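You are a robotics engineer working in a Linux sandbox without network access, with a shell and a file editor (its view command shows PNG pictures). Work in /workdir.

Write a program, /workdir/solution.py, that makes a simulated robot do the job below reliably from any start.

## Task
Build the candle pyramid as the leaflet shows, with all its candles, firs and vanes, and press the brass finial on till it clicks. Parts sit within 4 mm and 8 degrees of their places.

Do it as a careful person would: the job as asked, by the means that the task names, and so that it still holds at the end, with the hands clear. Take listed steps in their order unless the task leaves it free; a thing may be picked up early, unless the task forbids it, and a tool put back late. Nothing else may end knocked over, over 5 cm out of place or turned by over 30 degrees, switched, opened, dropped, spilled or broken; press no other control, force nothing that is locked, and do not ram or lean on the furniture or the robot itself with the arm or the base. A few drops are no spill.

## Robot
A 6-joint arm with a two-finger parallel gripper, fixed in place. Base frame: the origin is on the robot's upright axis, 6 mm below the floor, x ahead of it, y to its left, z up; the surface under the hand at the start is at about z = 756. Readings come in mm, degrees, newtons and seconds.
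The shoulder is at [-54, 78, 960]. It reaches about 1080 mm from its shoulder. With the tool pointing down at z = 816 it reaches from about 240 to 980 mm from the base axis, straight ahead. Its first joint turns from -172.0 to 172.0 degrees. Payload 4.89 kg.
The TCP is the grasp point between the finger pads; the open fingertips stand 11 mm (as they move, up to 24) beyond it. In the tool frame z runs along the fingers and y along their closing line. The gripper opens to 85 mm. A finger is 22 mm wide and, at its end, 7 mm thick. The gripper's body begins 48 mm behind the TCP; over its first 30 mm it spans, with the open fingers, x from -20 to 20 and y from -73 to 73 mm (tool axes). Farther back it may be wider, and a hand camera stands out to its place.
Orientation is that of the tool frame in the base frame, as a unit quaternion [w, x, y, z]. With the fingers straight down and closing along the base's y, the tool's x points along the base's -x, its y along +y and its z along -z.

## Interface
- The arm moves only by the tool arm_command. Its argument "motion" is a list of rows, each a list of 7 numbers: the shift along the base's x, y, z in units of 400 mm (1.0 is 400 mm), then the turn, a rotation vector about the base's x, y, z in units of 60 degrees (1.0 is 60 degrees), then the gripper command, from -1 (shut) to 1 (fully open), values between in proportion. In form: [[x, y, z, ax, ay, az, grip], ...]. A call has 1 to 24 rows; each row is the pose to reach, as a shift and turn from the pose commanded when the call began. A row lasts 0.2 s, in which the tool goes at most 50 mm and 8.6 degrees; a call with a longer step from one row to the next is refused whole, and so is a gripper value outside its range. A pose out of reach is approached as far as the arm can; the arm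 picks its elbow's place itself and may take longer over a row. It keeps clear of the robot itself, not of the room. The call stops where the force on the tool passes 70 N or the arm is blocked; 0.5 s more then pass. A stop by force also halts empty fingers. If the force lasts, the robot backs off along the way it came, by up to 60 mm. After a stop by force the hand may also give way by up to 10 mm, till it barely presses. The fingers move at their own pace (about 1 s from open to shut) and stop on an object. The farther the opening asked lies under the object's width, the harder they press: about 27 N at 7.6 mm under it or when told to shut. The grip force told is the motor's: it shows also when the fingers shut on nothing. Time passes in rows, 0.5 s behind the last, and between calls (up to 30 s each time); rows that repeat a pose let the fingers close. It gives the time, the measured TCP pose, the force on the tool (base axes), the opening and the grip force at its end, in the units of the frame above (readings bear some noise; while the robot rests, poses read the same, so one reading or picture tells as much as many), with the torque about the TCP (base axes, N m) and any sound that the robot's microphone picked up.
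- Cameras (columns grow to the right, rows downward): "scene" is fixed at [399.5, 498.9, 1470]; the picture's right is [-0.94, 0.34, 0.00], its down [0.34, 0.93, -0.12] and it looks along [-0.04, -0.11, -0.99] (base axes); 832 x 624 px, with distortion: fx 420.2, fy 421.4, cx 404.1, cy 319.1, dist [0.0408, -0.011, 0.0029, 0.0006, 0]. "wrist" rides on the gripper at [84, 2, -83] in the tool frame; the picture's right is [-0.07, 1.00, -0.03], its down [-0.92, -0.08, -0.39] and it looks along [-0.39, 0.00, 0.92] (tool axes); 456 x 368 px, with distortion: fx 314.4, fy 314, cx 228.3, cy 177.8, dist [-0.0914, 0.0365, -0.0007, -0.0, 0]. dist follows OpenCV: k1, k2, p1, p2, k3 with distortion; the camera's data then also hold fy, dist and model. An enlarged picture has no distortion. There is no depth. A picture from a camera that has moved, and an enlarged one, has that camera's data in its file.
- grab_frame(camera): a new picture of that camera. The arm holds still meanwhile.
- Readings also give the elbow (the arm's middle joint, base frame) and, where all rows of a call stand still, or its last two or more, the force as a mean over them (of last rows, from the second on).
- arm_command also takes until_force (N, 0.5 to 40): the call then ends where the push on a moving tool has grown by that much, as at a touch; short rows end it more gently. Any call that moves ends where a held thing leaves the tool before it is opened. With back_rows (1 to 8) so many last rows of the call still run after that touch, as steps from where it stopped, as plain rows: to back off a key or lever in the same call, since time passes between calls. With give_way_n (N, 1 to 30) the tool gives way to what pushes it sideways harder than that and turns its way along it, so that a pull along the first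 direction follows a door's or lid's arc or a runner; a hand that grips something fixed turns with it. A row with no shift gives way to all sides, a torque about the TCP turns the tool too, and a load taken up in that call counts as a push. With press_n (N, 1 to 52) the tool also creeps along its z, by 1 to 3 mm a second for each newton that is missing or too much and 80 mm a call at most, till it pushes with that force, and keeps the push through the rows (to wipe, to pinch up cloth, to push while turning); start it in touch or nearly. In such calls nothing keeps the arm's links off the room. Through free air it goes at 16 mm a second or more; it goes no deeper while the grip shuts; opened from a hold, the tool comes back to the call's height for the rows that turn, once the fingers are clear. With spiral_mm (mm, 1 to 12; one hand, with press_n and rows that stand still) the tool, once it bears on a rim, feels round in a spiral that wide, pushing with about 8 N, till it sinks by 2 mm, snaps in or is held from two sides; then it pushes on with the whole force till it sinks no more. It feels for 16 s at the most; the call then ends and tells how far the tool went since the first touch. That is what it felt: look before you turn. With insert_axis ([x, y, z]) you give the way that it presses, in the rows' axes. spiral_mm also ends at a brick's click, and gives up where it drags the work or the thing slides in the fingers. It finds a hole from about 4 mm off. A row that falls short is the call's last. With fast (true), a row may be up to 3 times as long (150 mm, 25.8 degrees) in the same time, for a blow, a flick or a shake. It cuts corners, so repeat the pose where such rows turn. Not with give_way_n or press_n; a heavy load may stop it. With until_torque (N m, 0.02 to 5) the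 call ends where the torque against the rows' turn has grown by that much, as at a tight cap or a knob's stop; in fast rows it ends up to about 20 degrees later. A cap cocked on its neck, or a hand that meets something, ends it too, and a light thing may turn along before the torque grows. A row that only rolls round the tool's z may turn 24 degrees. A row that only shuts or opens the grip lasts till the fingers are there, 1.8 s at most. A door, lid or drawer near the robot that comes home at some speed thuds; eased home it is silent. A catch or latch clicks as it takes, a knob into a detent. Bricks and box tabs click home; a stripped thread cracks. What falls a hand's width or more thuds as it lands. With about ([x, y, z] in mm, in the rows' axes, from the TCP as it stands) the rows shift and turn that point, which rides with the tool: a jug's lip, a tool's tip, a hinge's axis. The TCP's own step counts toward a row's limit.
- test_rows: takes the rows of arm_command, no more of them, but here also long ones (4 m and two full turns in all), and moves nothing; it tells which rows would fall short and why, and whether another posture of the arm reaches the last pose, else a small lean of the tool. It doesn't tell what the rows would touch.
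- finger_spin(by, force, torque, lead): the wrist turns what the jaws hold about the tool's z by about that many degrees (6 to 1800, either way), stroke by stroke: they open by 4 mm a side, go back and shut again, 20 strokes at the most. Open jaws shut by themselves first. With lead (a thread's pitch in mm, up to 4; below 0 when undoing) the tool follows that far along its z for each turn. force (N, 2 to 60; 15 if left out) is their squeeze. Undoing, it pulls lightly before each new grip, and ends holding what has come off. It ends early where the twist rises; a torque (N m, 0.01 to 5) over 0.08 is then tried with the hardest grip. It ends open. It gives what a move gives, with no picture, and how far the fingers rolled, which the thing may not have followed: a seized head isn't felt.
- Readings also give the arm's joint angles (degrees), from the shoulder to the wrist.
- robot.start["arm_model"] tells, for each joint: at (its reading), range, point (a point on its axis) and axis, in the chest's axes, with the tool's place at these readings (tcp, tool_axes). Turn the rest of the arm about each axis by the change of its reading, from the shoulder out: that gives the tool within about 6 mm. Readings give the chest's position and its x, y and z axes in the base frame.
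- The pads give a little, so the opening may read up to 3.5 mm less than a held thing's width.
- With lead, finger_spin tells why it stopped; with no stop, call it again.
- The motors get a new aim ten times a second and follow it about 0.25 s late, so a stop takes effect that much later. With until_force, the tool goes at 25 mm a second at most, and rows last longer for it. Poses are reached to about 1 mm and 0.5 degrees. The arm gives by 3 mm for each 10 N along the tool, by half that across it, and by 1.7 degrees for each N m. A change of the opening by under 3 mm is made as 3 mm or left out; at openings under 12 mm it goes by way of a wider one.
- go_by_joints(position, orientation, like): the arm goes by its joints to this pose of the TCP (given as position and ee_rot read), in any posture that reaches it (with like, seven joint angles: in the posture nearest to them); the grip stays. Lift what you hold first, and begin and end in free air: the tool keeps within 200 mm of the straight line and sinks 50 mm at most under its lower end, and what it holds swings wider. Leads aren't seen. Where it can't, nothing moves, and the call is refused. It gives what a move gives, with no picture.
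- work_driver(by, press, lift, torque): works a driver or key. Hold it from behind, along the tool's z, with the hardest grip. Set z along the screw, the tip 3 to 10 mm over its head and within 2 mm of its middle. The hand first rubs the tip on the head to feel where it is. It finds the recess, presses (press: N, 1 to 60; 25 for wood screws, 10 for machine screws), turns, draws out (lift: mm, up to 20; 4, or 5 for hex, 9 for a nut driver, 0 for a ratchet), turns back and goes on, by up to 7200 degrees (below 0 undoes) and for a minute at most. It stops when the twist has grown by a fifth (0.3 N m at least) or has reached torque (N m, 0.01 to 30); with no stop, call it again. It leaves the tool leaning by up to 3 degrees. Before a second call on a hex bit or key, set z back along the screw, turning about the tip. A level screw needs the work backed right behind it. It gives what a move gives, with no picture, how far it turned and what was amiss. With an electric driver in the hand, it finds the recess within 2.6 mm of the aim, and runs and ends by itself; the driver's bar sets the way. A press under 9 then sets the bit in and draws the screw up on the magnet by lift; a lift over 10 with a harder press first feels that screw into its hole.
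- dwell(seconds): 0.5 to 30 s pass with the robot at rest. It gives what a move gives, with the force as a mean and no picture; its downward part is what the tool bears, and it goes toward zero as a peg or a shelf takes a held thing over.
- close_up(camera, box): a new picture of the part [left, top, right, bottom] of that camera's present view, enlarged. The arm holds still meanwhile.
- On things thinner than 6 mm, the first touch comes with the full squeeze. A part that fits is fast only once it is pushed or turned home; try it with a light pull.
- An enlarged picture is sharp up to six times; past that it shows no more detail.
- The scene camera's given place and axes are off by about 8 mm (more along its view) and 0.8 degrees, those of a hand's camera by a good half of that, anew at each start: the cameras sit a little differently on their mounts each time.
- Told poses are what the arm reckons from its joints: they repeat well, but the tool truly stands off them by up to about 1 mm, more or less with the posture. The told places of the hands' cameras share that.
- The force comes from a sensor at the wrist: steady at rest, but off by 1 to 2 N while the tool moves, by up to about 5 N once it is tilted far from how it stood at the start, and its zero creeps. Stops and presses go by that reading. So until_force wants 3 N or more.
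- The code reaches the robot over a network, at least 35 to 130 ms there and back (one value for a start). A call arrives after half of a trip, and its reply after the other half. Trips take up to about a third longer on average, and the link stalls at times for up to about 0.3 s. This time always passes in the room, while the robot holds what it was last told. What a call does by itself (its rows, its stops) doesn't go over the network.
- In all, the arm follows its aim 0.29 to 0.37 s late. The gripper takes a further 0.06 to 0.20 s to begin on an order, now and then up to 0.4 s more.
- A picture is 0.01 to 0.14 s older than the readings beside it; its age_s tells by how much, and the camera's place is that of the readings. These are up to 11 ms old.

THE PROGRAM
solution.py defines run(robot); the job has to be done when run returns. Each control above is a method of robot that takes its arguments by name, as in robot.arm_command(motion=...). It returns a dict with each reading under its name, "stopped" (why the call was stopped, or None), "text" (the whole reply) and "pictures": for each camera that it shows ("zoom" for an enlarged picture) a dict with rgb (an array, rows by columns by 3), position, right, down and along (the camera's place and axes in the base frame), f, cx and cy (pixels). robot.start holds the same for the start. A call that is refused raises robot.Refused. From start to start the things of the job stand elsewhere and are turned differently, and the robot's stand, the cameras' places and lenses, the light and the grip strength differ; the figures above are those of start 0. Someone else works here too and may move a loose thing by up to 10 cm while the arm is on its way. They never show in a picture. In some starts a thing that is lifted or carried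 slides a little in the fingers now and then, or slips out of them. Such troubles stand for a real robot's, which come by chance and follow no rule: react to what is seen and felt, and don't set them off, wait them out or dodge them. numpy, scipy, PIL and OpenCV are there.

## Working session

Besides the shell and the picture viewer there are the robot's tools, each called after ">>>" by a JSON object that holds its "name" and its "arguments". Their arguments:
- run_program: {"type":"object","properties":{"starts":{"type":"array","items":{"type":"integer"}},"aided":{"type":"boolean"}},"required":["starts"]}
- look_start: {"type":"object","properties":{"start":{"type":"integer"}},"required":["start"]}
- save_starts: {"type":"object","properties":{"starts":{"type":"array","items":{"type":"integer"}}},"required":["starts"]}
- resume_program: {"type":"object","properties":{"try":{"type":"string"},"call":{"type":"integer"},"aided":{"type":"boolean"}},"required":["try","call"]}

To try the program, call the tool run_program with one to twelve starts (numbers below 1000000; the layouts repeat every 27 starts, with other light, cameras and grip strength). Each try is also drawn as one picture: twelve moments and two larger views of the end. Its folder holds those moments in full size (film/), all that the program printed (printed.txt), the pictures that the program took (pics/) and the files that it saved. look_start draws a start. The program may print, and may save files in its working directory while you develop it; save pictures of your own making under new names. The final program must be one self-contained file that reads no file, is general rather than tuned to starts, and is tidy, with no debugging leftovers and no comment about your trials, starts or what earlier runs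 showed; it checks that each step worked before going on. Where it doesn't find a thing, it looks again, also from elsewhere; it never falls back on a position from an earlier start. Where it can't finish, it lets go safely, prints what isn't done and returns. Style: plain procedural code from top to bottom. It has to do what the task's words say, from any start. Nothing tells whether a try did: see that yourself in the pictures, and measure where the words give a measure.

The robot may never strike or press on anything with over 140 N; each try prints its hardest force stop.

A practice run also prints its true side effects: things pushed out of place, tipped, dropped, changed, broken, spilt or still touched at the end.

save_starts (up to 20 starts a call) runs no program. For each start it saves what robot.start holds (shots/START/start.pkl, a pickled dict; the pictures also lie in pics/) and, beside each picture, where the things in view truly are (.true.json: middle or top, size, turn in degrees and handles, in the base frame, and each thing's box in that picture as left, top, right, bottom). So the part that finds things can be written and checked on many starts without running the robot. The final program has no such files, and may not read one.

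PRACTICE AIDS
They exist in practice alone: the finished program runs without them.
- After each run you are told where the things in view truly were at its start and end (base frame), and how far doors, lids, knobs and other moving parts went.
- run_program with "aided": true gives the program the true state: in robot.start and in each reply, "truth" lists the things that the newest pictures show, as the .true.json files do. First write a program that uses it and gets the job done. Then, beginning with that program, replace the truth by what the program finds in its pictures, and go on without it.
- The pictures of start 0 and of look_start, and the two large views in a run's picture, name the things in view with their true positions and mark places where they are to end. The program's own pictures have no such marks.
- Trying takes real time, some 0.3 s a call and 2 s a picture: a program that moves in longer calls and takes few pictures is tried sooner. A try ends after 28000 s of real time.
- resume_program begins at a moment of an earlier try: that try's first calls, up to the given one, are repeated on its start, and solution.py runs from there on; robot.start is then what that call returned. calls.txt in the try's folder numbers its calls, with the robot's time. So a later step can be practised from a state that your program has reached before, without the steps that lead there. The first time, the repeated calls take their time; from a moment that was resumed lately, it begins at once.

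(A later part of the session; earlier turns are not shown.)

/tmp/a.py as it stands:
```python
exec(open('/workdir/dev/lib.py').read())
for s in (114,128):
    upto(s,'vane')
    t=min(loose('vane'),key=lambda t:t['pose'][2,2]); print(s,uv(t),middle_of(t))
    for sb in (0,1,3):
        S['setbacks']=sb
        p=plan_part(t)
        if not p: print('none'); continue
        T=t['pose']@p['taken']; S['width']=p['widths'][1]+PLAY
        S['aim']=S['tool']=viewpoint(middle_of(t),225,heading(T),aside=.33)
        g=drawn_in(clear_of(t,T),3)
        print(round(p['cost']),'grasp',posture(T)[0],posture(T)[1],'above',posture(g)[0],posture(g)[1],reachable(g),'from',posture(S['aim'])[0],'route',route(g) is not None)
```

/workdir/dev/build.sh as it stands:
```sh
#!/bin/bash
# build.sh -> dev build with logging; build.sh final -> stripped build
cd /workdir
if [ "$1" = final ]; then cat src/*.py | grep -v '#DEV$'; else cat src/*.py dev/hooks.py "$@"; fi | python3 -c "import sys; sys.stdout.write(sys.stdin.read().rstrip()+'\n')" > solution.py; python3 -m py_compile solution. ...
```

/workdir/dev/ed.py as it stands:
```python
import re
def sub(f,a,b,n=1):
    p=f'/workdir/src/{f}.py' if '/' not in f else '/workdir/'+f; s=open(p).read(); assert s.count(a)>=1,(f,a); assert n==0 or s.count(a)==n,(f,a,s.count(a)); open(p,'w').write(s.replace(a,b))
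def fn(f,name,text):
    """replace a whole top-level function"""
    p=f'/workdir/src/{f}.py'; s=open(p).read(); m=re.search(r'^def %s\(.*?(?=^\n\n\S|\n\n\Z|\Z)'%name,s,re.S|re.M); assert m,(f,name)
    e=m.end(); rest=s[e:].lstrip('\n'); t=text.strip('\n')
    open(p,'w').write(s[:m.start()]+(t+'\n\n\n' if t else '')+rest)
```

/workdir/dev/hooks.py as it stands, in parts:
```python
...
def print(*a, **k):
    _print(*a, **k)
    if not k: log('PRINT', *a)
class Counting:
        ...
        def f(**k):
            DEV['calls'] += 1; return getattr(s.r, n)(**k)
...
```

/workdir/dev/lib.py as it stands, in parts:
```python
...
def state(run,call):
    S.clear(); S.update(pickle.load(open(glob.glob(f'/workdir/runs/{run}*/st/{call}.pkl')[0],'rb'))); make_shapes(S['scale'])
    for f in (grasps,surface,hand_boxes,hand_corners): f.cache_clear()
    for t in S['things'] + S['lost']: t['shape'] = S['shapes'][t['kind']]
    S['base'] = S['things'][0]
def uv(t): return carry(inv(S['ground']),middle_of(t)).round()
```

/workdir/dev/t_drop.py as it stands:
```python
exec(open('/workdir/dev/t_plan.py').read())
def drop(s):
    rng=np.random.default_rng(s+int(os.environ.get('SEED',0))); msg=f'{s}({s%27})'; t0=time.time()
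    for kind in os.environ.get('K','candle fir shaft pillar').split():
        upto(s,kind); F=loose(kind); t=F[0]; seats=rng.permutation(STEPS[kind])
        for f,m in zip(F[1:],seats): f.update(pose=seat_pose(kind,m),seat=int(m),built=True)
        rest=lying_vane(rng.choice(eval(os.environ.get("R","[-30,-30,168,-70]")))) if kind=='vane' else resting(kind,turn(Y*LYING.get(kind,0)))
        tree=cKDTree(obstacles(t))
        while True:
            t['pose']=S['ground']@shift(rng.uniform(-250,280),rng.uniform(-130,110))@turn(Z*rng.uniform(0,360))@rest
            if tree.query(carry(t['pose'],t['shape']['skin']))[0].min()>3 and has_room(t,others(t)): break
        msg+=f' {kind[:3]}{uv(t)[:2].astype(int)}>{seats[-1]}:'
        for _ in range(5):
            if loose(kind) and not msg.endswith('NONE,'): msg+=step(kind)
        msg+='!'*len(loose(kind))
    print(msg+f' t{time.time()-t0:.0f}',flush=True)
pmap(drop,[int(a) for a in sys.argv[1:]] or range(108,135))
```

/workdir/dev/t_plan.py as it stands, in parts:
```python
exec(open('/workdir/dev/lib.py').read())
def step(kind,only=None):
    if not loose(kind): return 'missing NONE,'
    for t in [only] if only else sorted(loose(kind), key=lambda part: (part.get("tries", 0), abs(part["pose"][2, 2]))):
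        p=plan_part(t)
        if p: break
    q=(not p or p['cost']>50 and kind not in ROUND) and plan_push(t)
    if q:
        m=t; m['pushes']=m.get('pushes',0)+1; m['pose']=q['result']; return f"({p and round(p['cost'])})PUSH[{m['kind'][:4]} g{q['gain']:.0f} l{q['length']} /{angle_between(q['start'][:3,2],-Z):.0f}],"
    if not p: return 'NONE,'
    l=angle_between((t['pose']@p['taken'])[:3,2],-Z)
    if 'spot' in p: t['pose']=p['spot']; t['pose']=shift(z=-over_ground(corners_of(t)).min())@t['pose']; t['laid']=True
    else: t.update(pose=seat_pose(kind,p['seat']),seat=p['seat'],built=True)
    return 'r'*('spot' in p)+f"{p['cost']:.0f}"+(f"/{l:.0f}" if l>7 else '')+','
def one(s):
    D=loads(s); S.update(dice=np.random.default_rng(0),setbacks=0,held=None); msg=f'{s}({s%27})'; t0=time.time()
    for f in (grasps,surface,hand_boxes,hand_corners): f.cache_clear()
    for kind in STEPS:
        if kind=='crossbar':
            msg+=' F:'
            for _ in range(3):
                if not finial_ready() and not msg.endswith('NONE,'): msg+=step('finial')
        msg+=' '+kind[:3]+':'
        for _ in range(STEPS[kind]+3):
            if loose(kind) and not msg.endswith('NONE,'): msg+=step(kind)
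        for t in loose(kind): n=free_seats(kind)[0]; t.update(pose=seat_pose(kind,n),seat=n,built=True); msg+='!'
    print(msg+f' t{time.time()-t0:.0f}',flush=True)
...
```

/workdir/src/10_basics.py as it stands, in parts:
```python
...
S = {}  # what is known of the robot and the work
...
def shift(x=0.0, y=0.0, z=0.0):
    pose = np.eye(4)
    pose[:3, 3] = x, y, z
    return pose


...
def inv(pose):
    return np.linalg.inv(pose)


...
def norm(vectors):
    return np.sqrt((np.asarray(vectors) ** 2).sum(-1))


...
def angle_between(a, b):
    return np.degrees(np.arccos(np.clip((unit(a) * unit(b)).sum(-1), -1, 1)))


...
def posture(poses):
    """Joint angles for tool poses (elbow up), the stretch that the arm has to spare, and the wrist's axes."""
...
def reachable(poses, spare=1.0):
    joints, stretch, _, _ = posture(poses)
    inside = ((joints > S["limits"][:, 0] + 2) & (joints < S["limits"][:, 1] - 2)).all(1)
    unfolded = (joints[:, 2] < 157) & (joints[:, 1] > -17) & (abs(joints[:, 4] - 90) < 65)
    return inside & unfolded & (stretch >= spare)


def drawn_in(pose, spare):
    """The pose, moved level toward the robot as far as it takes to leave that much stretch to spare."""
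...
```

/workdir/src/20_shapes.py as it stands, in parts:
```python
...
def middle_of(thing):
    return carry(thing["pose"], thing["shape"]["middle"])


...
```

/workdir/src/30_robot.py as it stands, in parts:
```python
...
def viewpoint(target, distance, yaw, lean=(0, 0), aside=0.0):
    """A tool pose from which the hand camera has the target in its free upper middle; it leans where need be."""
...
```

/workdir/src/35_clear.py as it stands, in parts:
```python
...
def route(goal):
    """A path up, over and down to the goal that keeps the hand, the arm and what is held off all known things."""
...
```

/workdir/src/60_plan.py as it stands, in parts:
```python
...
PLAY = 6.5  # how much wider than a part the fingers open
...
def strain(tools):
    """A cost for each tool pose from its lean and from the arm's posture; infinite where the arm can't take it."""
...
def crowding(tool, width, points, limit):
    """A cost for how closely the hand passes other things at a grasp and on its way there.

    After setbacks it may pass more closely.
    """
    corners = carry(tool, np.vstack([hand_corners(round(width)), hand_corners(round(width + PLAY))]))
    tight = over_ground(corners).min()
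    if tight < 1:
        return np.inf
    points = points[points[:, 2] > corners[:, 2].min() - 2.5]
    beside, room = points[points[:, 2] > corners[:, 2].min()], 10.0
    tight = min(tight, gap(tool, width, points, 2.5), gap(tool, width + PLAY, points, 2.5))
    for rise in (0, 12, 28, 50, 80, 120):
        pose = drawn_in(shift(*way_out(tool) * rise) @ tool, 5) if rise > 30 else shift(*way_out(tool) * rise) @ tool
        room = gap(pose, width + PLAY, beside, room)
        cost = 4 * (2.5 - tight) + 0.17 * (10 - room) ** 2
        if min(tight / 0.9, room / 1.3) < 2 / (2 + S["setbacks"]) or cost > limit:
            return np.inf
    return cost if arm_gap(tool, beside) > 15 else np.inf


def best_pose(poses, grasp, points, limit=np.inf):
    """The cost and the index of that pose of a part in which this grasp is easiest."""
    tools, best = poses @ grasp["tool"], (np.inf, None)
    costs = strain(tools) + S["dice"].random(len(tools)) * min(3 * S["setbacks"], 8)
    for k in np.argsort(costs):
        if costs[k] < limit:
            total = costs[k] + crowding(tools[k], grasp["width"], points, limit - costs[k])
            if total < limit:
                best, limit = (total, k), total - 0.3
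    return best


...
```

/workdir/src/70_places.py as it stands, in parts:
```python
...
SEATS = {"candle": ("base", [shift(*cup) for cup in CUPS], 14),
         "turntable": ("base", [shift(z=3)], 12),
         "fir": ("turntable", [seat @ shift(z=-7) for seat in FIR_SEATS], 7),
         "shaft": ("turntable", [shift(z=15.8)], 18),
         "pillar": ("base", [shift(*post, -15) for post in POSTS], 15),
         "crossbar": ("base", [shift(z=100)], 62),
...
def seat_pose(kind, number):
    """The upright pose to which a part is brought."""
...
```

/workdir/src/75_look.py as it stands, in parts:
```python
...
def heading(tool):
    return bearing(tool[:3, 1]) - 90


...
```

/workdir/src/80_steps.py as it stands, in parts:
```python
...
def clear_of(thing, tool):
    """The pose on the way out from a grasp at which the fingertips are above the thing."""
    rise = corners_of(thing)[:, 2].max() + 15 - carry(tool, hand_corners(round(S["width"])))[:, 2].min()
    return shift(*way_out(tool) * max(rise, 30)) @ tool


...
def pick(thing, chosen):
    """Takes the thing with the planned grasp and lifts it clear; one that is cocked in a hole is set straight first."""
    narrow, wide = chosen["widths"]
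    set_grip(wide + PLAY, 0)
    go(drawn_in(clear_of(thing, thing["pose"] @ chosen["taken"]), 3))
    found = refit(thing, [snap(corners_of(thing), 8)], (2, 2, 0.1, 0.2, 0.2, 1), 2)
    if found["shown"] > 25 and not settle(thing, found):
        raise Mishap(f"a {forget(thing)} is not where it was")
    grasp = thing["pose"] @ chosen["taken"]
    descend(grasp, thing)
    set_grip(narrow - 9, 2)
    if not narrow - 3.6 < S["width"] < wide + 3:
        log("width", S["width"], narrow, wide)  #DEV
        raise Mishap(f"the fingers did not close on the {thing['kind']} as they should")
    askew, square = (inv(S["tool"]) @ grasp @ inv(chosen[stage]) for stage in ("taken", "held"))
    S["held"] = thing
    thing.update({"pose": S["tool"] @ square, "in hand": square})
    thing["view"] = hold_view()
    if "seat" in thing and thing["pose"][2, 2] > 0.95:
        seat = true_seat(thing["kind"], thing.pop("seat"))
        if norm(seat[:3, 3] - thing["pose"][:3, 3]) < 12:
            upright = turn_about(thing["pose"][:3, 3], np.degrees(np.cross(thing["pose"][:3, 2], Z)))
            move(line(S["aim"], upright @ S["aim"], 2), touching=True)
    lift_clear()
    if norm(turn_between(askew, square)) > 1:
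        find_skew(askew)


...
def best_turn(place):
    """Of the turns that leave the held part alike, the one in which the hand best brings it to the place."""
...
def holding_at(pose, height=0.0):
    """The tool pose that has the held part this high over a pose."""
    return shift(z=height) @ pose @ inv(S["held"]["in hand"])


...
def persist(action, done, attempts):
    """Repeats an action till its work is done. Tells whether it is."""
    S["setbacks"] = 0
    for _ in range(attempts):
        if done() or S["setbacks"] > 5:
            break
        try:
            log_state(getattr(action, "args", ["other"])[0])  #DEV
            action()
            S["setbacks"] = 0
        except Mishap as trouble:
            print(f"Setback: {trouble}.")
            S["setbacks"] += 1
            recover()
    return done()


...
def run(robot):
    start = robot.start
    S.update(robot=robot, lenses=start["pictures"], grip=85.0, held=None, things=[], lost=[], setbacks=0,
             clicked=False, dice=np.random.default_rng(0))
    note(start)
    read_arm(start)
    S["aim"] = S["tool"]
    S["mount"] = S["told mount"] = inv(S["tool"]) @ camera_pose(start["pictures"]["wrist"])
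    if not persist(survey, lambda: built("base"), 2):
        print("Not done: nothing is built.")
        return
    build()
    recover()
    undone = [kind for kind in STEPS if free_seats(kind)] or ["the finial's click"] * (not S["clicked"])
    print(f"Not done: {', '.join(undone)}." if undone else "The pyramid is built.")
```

>>> {"name": "run_program", "arguments": {"starts": [114], "aided": true}}

```text
start 114: the program ran to its end; ended at 1 s after 24 calls; force stops 0; side effects: none; picture: runs/028_start114/film.png
truly, at the start (base frame, mm): red pyramid candle middle [740.0, 467.0, 782.0], turned 104.0 degrees; red pyramid candle middle [716.0, 525.0, 782.0], turned 57.0 degrees; red pyramid candle middle [714.0, 568.0, 782.0], turned -41.0 degrees; red pyramid candle middle [711.0, 636.0, 782.0], turned -96.0 degrees; white turntable middle [421.0, 473.0, 763.0], turned -95.0 degrees; green peg fir middle [625.0, 453.0, 773.0], turned 47.0 degrees; green peg fir middle [882.0, 579.0, 765.0], turned -50.0 degrees; green peg fir middle [866.0, 518.0, 765.0], turned 57.0 degrees; pyramid shaft middle [787.0, 484.0, 814.0], turned 9.0 degrees; turned pillar middle [785.0, 539.0, 807.0], turned 2.0 degrees; turned pillar middle [783.0, 594.0, 807.0], turned 2.0 degrees; pyramid crossbar middle [811.0, 707.0, 753.0], turned 69.0 degrees; vane hub middle [512.0, 429.0, 754.0], turned -179.0 degrees; pyramid vane middle [239.0, 389.0, 745.0], turned 151.0 degrees; pyramid vane middle [268.0, 507.0, 761.0], turned -178.0 degrees; pyramid vane middle [267.0, 553.0, 761.0], turned -178.0 degrees
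truly, at the end (base frame, mm): red pyramid candle middle [740.0, 467.0, 782.0], turned 104.0 degrees; red pyramid candle middle [716.0, 525.0, 782.0], turned 57.0 degrees; red pyramid candle middle [714.0, 568.0, 782.0], turned -41.0 degrees; red pyramid candle middle [711.0, 636.0, 782.0], turned -96.0 degrees; white turntable middle [421.0, 473.0, 763.0], turned -95.0 degrees; green peg fir middle [625.0, 453.0, 773.0], turned 47.0 degrees; green peg fir middle [882.0, 579.0, 765.0], turned -50.0 degrees; green peg fir middle [866.0, 518.0, 765.0], turned 57.0 degrees; pyramid shaft middle [787.0, 484.0, 814.0], turned 9.0 degrees; turned pillar middle [785.0, 539.0, 807.0], turned 2.0 degrees; turned pillar middle [783.0, 594.0, 807.0], turned 2.0 degrees; pyramid crossbar middle [811.0, 707.0, 753.0], turned 69.0 degrees; vane hub middle [512.0, 429.0, 754.0], turned -179.0 degrees; pyramid vane middle [239.0, 389.0, 745.0], turned 151.0 degrees; pyramid vane middle [268.0, 507.0, 761.0], turned -178.0 degrees; pyramid vane middle [267.0, 553.0, 761.0], turned -178.0 degrees
4. 799.] every row is in reach
[54, -2, 0, 158, 99, -67] 158 [133. 264. 793.] every row is in reach
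[54, -2, 0, 158, 99, -67] 160 [126. 254. 788.] would fall short: row 8 (row 8: the arm would meet the robot's body; short by 4.0 mm and 1.0 degrees; no clear posture reaches the
[54, -2, 0, 158, 99, -67] 162 [118. 244. 783.] would fall short: row 8 (row 8: the arm would meet the robot's body; short by 23.0 mm and 5.0 degrees; no clear posture reaches th
[54, -2, 0, 158, 99, -67] 164 [111. 233. 778.] would fall short: row 8 (row 8: the arm would meet the robot's body; short by 40.0 mm and 9.0 degrees; no clear posture reaches th
[54, -2, 0, 158, 99, -67] 167 [ 99. 218. 773.] would fall short: row 8 (row 8: the arm would meet the robot's body; short by 64.0 mm and 14.0 degrees; another posture of the arm
[45, 10, 0, 185, 60, 0] 156 [112. 413. 830.] every row is in reach
[45, 10, 0, 185, 60, 0] 158 [103. 403. 827.] every row is in reach
[45, 10, 0, 185, 60, 0] 160 [ 93. 394. 824.] would fall short: row 9 (row 9: the arm would meet the robot's body; short by 12.0 mm and 1.0 degrees; no clear posture reaches th
[45, 10, 0, 185, 60, 0] 162 [ 83. 384. 822.] would fall short: row 9 (row 9: the arm would meet the robot's body; short by 35.0 mm and 3.0 degrees; no clear posture reaches th
[45, 10, 0, 185, 60, 0] 164 [ 74. 375. 820.] would fall short: row 9 (row 9: the arm would meet the robot's body; short by 56.0 mm and 5.0 degrees; no clear posture reaches th
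[45, 10, 0, 185, 60, 0] 167 [ 59. 360. 819.] would fall short: row 9 (row 9: the arm would meet the robot's body; short by 85.0 mm and 8.0 degrees; no clear posture reaches th
[45, 10, 0, 185, 120, 90] 156 [283. 242. 830.] every row is in reach
[45, 10, 0, 185, 120, 90] 158 [274. 232. 827.] every row is in reach
[45, 10, 0, 185, 120, 90] 160 [264. 223. 824.] would fall short: row 7 (row 7: the arm would meet the robot's body; short by 8.0 mm and 1.0 degrees; no clear posture reaches the
[45, 10, 0, 185, 120, 90] 162 [255. 213. 822.] would fall short: row 7 (row 7: the arm would meet the robot's body; short by 22.0 mm and 4.0 degrees; no clear posture reaches th
[45, 10, 0, 185, 120, 90] 164 [245. 203. 820.] would fall short: row 7 (row 7: the arm would meet the robot's body; short by 37.0 mm and 6.0 degrees; no clear posture reaches th
[45, 10, 0, 185, 120, 90] 167 [231. 189. 819.] would fall short: row 7 (row 7: the arm would meet the robot's body; short by 54.0 mm and 9.0 degrees; another posture of the arm
```

```bash
cd /workdir && head -1 runs/028_start114/printed.txt | cut -c1-200; cat > /tmp/e.py <<'EOF'
exec(open('/workdir/dev/ed.py').read())
sub('10_basics','(joints[:, 2] < 157)','(joints[:, 2] < 158.3)')
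sub('60_plan','''        if min(tight / 0.9, room / 1.3) < 2 / (2 + S["setbacks"]) or cost > limit:
''','''        folded = rise < 100 and not reachable(pose, -np.inf)[0]
        if min(tight / 0.9, room / 1.3) < 2 / (2 + S["setbacks"]) or cost > limit or folded:
''')
sub('60_plan','''    """The cost and the index of that pose of a part in which this grasp is easiest."""
    tools, best = poses @ grasp["tool"], (np.inf, None)
    costs = strain(tools) + S["dice"].random(len(tools)) * min(3 * S["setbacks"], 8)
''','''    """The cost and the index of that pose of a part in which this grasp is easiest. What has just failed costs more."""
    tools, best = poses @ grasp["tool"], (np.inf, None)
    repeats = sum(norm((tools - tried) / [0.3, 0.3, 0.3, 20]).max(1) < 1 for tried in S["tried"])
    costs = strain(tools) + 7 * repeats + S["dice"].random(len(tools)) * min(3 * S["setbacks"], 8)
''')
sub('80_steps','''    narrow, wide = chosen["widths"]
''','''    narrow, wide = chosen["widths"]
    S["tried"].append(thing["pose"] @ chosen["taken"])
''')
sub('80_steps','''    S["setbacks"] = 0
    for _ in range(attempts):''','''    S.update(setbacks=0, tried=[])
    for _ in range(attempts):''')
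sub('80_steps','''            action()
            S["setbacks"] = 0
''','''            action()
            S.update(setbacks=0, tried=[])
''')
sub('80_steps','''things=[], lost=[], setbacks=0,
             clicked=False, dice''','''things=[], lost=[], clicked=False,
             dice''')
sub('dev/lib.py',"setbacks=0,held=None)","setbacks=0,tried=[],held=None)")
sub('dev/lib.py',"    S['base'] = S['things'][0]\n","    S['base'] = S['things'][0]; S.setdefault('tried',[])\n")
sub('dev/t_plan.py',"setbacks=0,held=None)","setbacks=0,tried=[],held=None)")
EOF
python3 /tmp/e.py && python3 /tmp/a.py && dev/build.sh
```

```text
[[-170.0, 170.0], [-95.0, 112.0], [2.0, 164.0], [-66.0, 273.0], [-170.0, 170.0], [-175.0, 175.0]]
114 [-274. -186.   -0.] [237.94 388.62 746.8 ]
29 grasp [[ 54.28  20.93 134.5  157.16 109.08 -97.01]] [499.63] above [[ 54.29  15.96 133.66 151.35 109.08 -97.  ]] [494.13] [ True] from [[ 52.34  13.28 119.17 132.44  90.   -98.56]] route True
31 grasp [[  48.13   18.63  135.3   155.41   99.05 -102.93]] [504.85] above [[  48.14   13.68  134.3   149.45   99.05 -102.93]] [498.3] [ True] from [[ 52.34  13.28 119.17 132.44  90.   -98.56]] route True
31 grasp [[  48.17   18.38  135.26  155.11   99.05 -102.9 ]] [504.57] above [[  48.18   13.44  134.24  149.15   99.05 -102.89]] [497.88] [ True] from [[ 52.34  13.28 119.17 132.44  90.   -98.56]] route True
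128 [-329. -157.    0.] [150.43 329.63 758.98]
31 grasp [[ 61.31   9.52 149.46 159.41 108.67 -58.43]] [599.5] above [[ 61.82   1.77 148.52 150.55 108.68 -57.89]] [593.11] [ True] from [[ 47.62  -0.24 132.83 132.59  90.   -73.45]] route True
34 grasp [[ 61.31   9.52 149.46 159.41 108.67 -58.43]] [599.5] above [[ 61.82   1.77 148.52 150.55 108.68 -57.89]] [593.11] [ True] from [[ 47.62  -0.24 132.83 132.59  90.   -73.45]] route True
38 grasp [[ 53.43   6.99 155.15 169.21  99.21 -67.7 ]] [638.28] above [[ 53.87  -2.36 154.11 158.74  99.26 -67.26]] [631.21] [ True] from [[ 47.62  -0.24 132.83 132.59  90.   -73.45]] route True
2095 solution.py
```

>>> {"name": "run_program", "arguments": {"starts": [122762,266928], "aided": true}}

```text
start 122762: the program ran to its end; ended at 1364 s after 1022 calls; force stops 0; side effects: none; picture: runs/029_start122762/film.png
truly, at the start (base frame, mm): red pyramid candle middle [687.0, 270.0, 793.0], turned 98.0 degrees; red pyramid candle middle [667.0, 312.0, 793.0], turned 1.0 degrees; red pyramid candle middle [704.0, 355.0, 793.0], turned 170.0 degrees; red pyramid candle middle [708.0, 420.0, 793.0], turned -150.0 degrees; white turntable middle [411.0, 333.0, 775.0], turned 37.0 degrees; green peg fir middle [763.0, 195.0, 777.0], turned -9.0 degrees; green peg fir middle [579.0, 234.0, 777.0], turned 32.0 degrees; green peg fir middle [557.0, 343.0, 785.0], turned -162.0 degrees; pyramid shaft middle [748.0, 311.0, 826.0], turned 125.0 degrees; turned pillar middle [731.0, 246.0, 819.0], turned 141.0 degrees; turned pillar middle [777.0, 365.0, 819.0], turned 1.0 degrees; pyramid crossbar middle [816.0, 502.0, 765.0], turned -153.0 degrees; vane hub middle [477.0, 258.0, 765.0], turned -44.0 degrees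; pyramid vane middle [149.0, 333.0, 757.0], turned 118.0 degrees; pyramid vane middle [254.0, 398.0, 772.0], turned 169.0 degrees; pyramid vane middle [263.0, 444.0, 772.0], turned 169.0 degrees
truly, at the end (base frame, mm): red pyramid candle middle [418.0, 434.0, 810.0], turned 147.0 degrees; red pyramid candle middle [435.0, 521.0, 810.0], turned 35.0 degrees; red pyramid candle middle [606.0, 487.0, 810.0], turned -161.0 degrees; red pyramid candle middle [589.0, 400.0, 810.0], turned -153.0 degrees; white turntable middle [513.0, 461.0, 794.0], turned -11.0 degrees; green peg fir middle [502.0, 491.0, 805.0], turned 18.0 degrees; green peg fir middle [544.0, 454.0, 805.0], turned -41.0 degrees; green peg fir middle [491.0, 437.0, 805.0], turned -149.0 degrees; turned pillar middle [575.0, 448.0, 822.0], turned 160.0 degrees; turned pillar middle [450.0, 473.0, 822.0], turned 16.0 degrees; pyramid crossbar middle [512.0, 460.0, 874.0], turned 169.0 degrees; vane hub middle [512.0, 461.0, 908.0], turned -73.0 degrees; pyramid vane middle [555.0, 507.0, 915.0], turned 47.0 degrees; pyramid vane middle [574.0, 447.0, 915.0], turned -13.0 degrees; pyramid vane middle [531.0, 401.0, 915.0], turned -73.0 degrees; pyramid vane middle [494.0, 521.0, 915.0], turned 107.0 degrees
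The pyramid is built.

start 266928: the program ran to its end; ended at 1227 s after 948 calls; force stops 0; side effects: none; picture: runs/029_start266928/film.png
truly, at the start (base frame, mm): red pyramid candle middle [741.0, 467.0, 782.0], turned 104.0 degrees; red pyramid candle middle [716.0, 524.0, 782.0], turned 57.0 degrees; red pyramid candle middle [715.0, 568.0, 782.0], turned -41.0 degrees; red pyramid candle middle [711.0, 636.0, 782.0], turned -96.0 degrees; white turntable middle [421.0, 473.0, 763.0], turned -95.0 degrees; green peg fir middle [626.0, 452.0, 773.0], turned 47.0 degrees; green peg fir middle [882.0, 578.0, 765.0], turned -50.0 degrees; green peg fir middle [866.0, 518.0, 765.0], turned 57.0 degrees; pyramid shaft middle [787.0, 483.0, 814.0], turned 9.0 degrees; turned pillar middle [785.0, 539.0, 807.0], turned 2.0 degrees; turned pillar middle [783.0, 594.0, 807.0], turned 2.0 degrees; pyramid crossbar middle [811.0, 706.0, 753.0], turned 69.0 degrees; vane hub middle [512.0, 429.0, 754.0], turned -179.0 degrees; pyramid vane middle [240.0, 392.0, 746.0], turned 155.0 degrees; pyramid vane middle [269.0, 507.0, 761.0], turned -178.0 degrees; pyramid vane middle [267.0, 553.0, 761.0], turned -178.0 degrees
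truly, at the end (base frame, mm): red pyramid candle middle [589.0, 673.0, 798.0], turned 93.0 degrees; red pyramid candle middle [593.0, 584.0, 798.0], turned 55.0 degrees; red pyramid candle middle [416.0, 666.0, 798.0], turned -36.0 degrees; red pyramid candle middle [419.0, 577.0, 798.0], turned -87.0 degrees; white turntable middle [504.0, 625.0, 783.0], turned -119.0 degrees; green peg fir middle [488.0, 653.0, 793.0], turned 122.0 degrees; green peg fir middle [489.0, 598.0, 793.0], turned -10.0 degrees; green peg fir middle [537.0, 626.0, 793.0], turned 44.0 degrees; pyramid shaft middle [504.0, 626.0, 848.0], turned 23.0 degrees; turned pillar middle [442.0, 623.0, 810.0], turned 0.0 degrees; turned pillar middle [567.0, 627.0, 810.0], turned 18.0 degrees; pyramid crossbar middle [505.0, 626.0, 862.0], turned 2.0 degrees; vane hub middle [505.0, 626.0, 895.0], turned 120.0 degrees; pyramid vane middle [535.0, 680.0, 902.0], turned 60.0 degrees; pyramid vane middle [474.0, 572.0, 902.0], turned -120.0 degrees; pyramid vane middle [536.0, 572.0, 902.0], turned -60.0 degrees
The pyramid is built.
```

```bash
cd /workdir && python3 - <<'EOF'
import re,glob,json
s=''.join('m' if 'arm' in l else 'P' for l in open('runs/027_start122762/calls.txt') if re.match(r'\d',l))
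for i in range(0,len(s),100): print(i+1,s[i:i+100])
print(sorted(glob.glob('runs/027_start122762/pics/*'))[-4:])
EOF
```

```text
1 PmPmPmPmPmPmPmPmPmPmPmPmPmPmPmPmPmPmPmPmPmPmPmPmPmPmPmPmPmPmPmmPmmmPmPmPmPmPmmmmmmmmmmmmmmmmmmmPmPmP
101 mPmPmmPmmmPmPmPmPmPmmmmmmmmmmmmmmmmmmPmPmPmPmPmmPmmmPmPmPmPmPmmmmmmmmmmmmmmmmmmmPmPmPmPmPmmPmmmPmPmP
201 mPmPmmmmmmmmmmmmmmmmmmPmPmPmPmPmmPmmmPmPmPmPmPmmmmmmmmmmmmmmmmPmPmPmPmPmmPmmmPmPmPmPmPmmmmmmmmmmmmmm
301 mPmPmPmPmPmmPmmmPmPmPmPmPmmmmmmmmmmmmmmmPmPmPmPmPmmPmmmPmPmPmPmPmmmmmmmmmmmmmmmPmPmPmPmPmmPmmmPmPmPm
401 PmPmmmmmmmmmmmmmmmmPmPmPmPmPmmPmmmPmPmPmPmPmmmmmmmmmmmmmmmmmPmPmPmPmPmmPmmmPmPmPmPmPmmmmmmmmmmmmmmmm
501 mPmPmPmPmPmmmmPmPmmPmPmPmPmPmPmPmPmPmPmmPmPmPmPmPmPmPmPmPmPmPmPmPmPmPmPmPmPmmPmmmmmmPmPmPmmPmmmmPmPm
601 mPmPmPmPmPmmPmmmPmPmPPPmPPPmPmmmmmmmmmmmmmmmmmmmmmmmmmmmmmmmmmmPmPmPmPmPmmPmmmPmPmPmmmmmPmPmPmPmPmmP
701 mmmPmPmmPmPmmmmmPmPmPmPmPmmPmmmPmPmPmPmPmmmmmmmmmmmmmmmmmmPmPmPmPmPmmmmPmPmPmmPmmmPmPPmPmPmPmmmmmmmm
801 mmmmmmmmPmPmmPmPmPmmPmmmPmPmmPmPmPmPmmmmmmmmmmmmmmmmmmPmPmmPmPmPmmPmmmPmPmPmPmPmmmmmmmmmmmmmmmmmPmPm
901 PmPmPmmPmmmPmPmmPmPmPmmmmmmmmmmmmmmmmmmPmPmmPmPmPmmPmmmPmPmPmPmPmmmmmmmmmmmmmmmmmPmPmPmPmPmmmmPmPmPm
1001 mmmPmPmPmmmmPmPmPmmmmPmPmPmmPmmmPmPPmmPmPmPmmmmmmmmmmmmmmmmmPmPmPmPmPmmPmmmPmPmPPmPPmPmmmmmmmmmmmmmm
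1101 mPmPmmmmmmmmmmm
['runs/027_start122762/pics/979_zoom.json', 'runs/027_start122762/pics/979_zoom.png', 'runs/027_start122762/pics/998_zoom.json', 'runs/027_start122762/pics/998_zoom.png']
```

```bash
cd /workdir && cat > /tmp/e.py <<'EOF'
exec(open('/workdir/dev/ed.py').read())
sub('dev/t_plan.py','''def step(kind,only=None):''','''def dry(t,p):
    def leg(goal,name):
        if not reachable(goal)[0]: return f'<{name} unreachable {posture(goal)[0][0].round()} {posture(goal)[1][0]:.0f}>'
        P=route(goal)
        if not P: return f'<{name} noroute>'
        j,st,_,_=posture(P); S['aim']=S['tool']=goal
        return f'<{name} path e{j[:,2].max():.0f} l{j[:,1].min():.0f} s{st.min():.0f}>' if j[:,2].max()>158.8 or j[:,1].min()<-20 or st.min()<0.2 else ''
    T=t['pose']@p['taken']; S['width']=p['widths'][1]+PLAY
    S['aim']=S['tool']=viewpoint(middle_of(t),225,heading(T),aside=.33)
    m=leg(drawn_in(clear_of(t,T),3),'A')
    S['held']=t; t['in hand']=inv(p['held']); S['width']=p['widths'][0]; S['aim']=S['tool']=drawn_in(shift(z=22)@T,2)
    place=p['spot'] if 'spot' in p else seat_pose(t['kind'],p['seat'])
    try: m+=leg(holding_at(place@best_turn(place),20 if 'spot' in p else SEATS[t['kind']][2]*S['scale']+18),'B')
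    except Mishap: m+='<turn>'
    S['held']=None; return m
def step(kind,only=None):''')
sub('dev/t_plan.py','''    l=angle_between((t['pose']@p['taken'])[:3,2],-Z)
''','''    l=angle_between((t['pose']@p['taken'])[:3,2],-Z); m=dry(t,p)
''')
sub('dev/t_plan.py',"""    return 'r'*('spot' in p)""","""    return m+'r'*('spot' in p)""")
EOF
python3 /tmp/e.py; cat dev/t_moved.py; (python3 dev/t_plan.py > /tmp/plan.txt 2>&1; N=1 python3 dev/t_moved.py > /tmp/moved.txt 2>&1;  K="candle fir shaft pillar vane finial" SEED=77 python3 dev/t_drop.py > /tmp/drop.txt 2>&1)
```

```text
exec(open('/workdir/dev/t_plan.py').read())
def moved(a):
    s,seed=a; rng=np.random.default_rng(s*100+seed); msg=''; t0=time.time()
    for kind in os.environ.get('K','vane').split():
        upto(s,kind if kind!='finial' else 'crossbar'); F=[t for t in loose(kind) if over_ground(corners_of(t)).min()<3 and (kind!='vane' or t['pose'][2,2]<.98)]
        F=[t for t in F if all(depth_in(r,carry(t['pose'],t['shape']['skin'])).max()<2 for r in loose(*RACKS))]
        if not F: continue
        t=F[rng.integers(len(F))]; p0=t['pose']; tree=cKDTree(obstacles(t)); L=loose('leaflet')[0]
        for _ in range(100):
            a=rng.uniform(0,6.283); t['pose']=shift(*rng.uniform(40,100)*np.array([np.cos(a),np.sin(a)]))@p0
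            sk=carry(t['pose'],t['shape']['skin']); b=beyond_mat(sk); l=carry(inv(L['pose']),sk)
            if (b.max()<0 or b.min()>3) and (b.max()<0)==(beyond_mat(carry(p0,t['shape']['middle']))<0) and tree.query(sk)[0].min()>8 and has_room(t,others(t)) and not ((abs(l[:,0])<210)&(l[:,2]<0)).any(): break
        else: continue
        msg+=f' {kind[:3]}{uv(t)[:2].astype(int)}:'
        if kind=='finial':
            for _ in range(4):
                if not finial_ready() and not msg.endswith('NONE,'): msg+=step(kind)
            msg+='!'*(not finial_ready()); continue
        for o in loose(kind):
            if o is not t: o['tries']=9
        for _ in range(6):
            if not t['built'] and not msg.endswith('NONE,'): msg+=step(kind,t)
        msg+='!'*(not t['built'])
    if msg: print(f'{s}({s%27}).{seed}'+msg+f' t{time.time()-t0:.0f}',flush=True)
N=int(os.environ.get('N',3))
pmap(moved,[tuple(map(int,a.split('.'))) for a in sys.argv[1:]] or [(s,k) for s in range(108,135) for k in range(N)])
Still running in the background as job /tmp/bash_jobs.1000/57bcbe5c6520 (pid 14761).
```

```bash
cd /workdir && sleep 500; wc -l /tmp/plan.txt /tmp/moved.txt /tmp/drop.txt; for f in plan moved drop; do echo == $f; python3 - <<EOF
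import re
for l in open('/tmp/$f.txt'):
    parts=re.split(r' (?=[a-zF]{1,3}(?:\[|:))',l.strip()); bad=[p for p in parts[1:] if '<' in p or '!' in p]
    if bad or 'Error' in l: print(parts[0],bad)
EOF
done
```

```text
  27 /tmp/plan.txt
  20 /tmp/moved.txt
  27 /tmp/drop.txt
  74 total
== plan
110(2) ['fir:10,10,NONE,!']
== moved
== drop
108(0) ['pil[246 -19]>0:NONE,!']
111(3) ['can[187 -22]>3:NONE,!']
110(2) ['fir[ 247 -108]>2:NONE,!']
114(6) ['can[121  65]>0:NONE,!']
116(8) ['pil[181 -53]>1:NONE,!']
125(17) ['pil[-26 -47]>1:NONE,!']
127(19) ['van[157  63]>2:NONE,!']
129(21) ['van[235 117]>5:(58)PUSH[vane g8 l28 /16],(59)PUSH[vane g4 l28 /8],(70)PUSH[vane g3 l28 /8],(69)PUSH[vane g2 l13 /16],r69,!']
132(24) ['can[133  14]>0:NONE,!']
```

```bash
cd /workdir && dev/build.sh final; python3 dev/lint.py; cp solution.py cache/solution_030.py; df -h /workdir | tail -1; python3 -c "
import numpy as np; s=np.random.default_rng().integers(2000,999999,12); print(s.tolist(), s%27)"
```

```text
2026 solution.py
unused ['run']
dups set()
long []
['# Colours as log(red / green) and log(blue / green): the palest and the deepest shade, and the tolerance.']
/dev/vda        252G   24G   58G  29% /
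[813992, 556270, 702698, 946722, 369252, 868613, 574333, 115753, 342602, 985389, 305304, 976111] [23 16 23 21  0 23 16  4 26 24 15  7]
```

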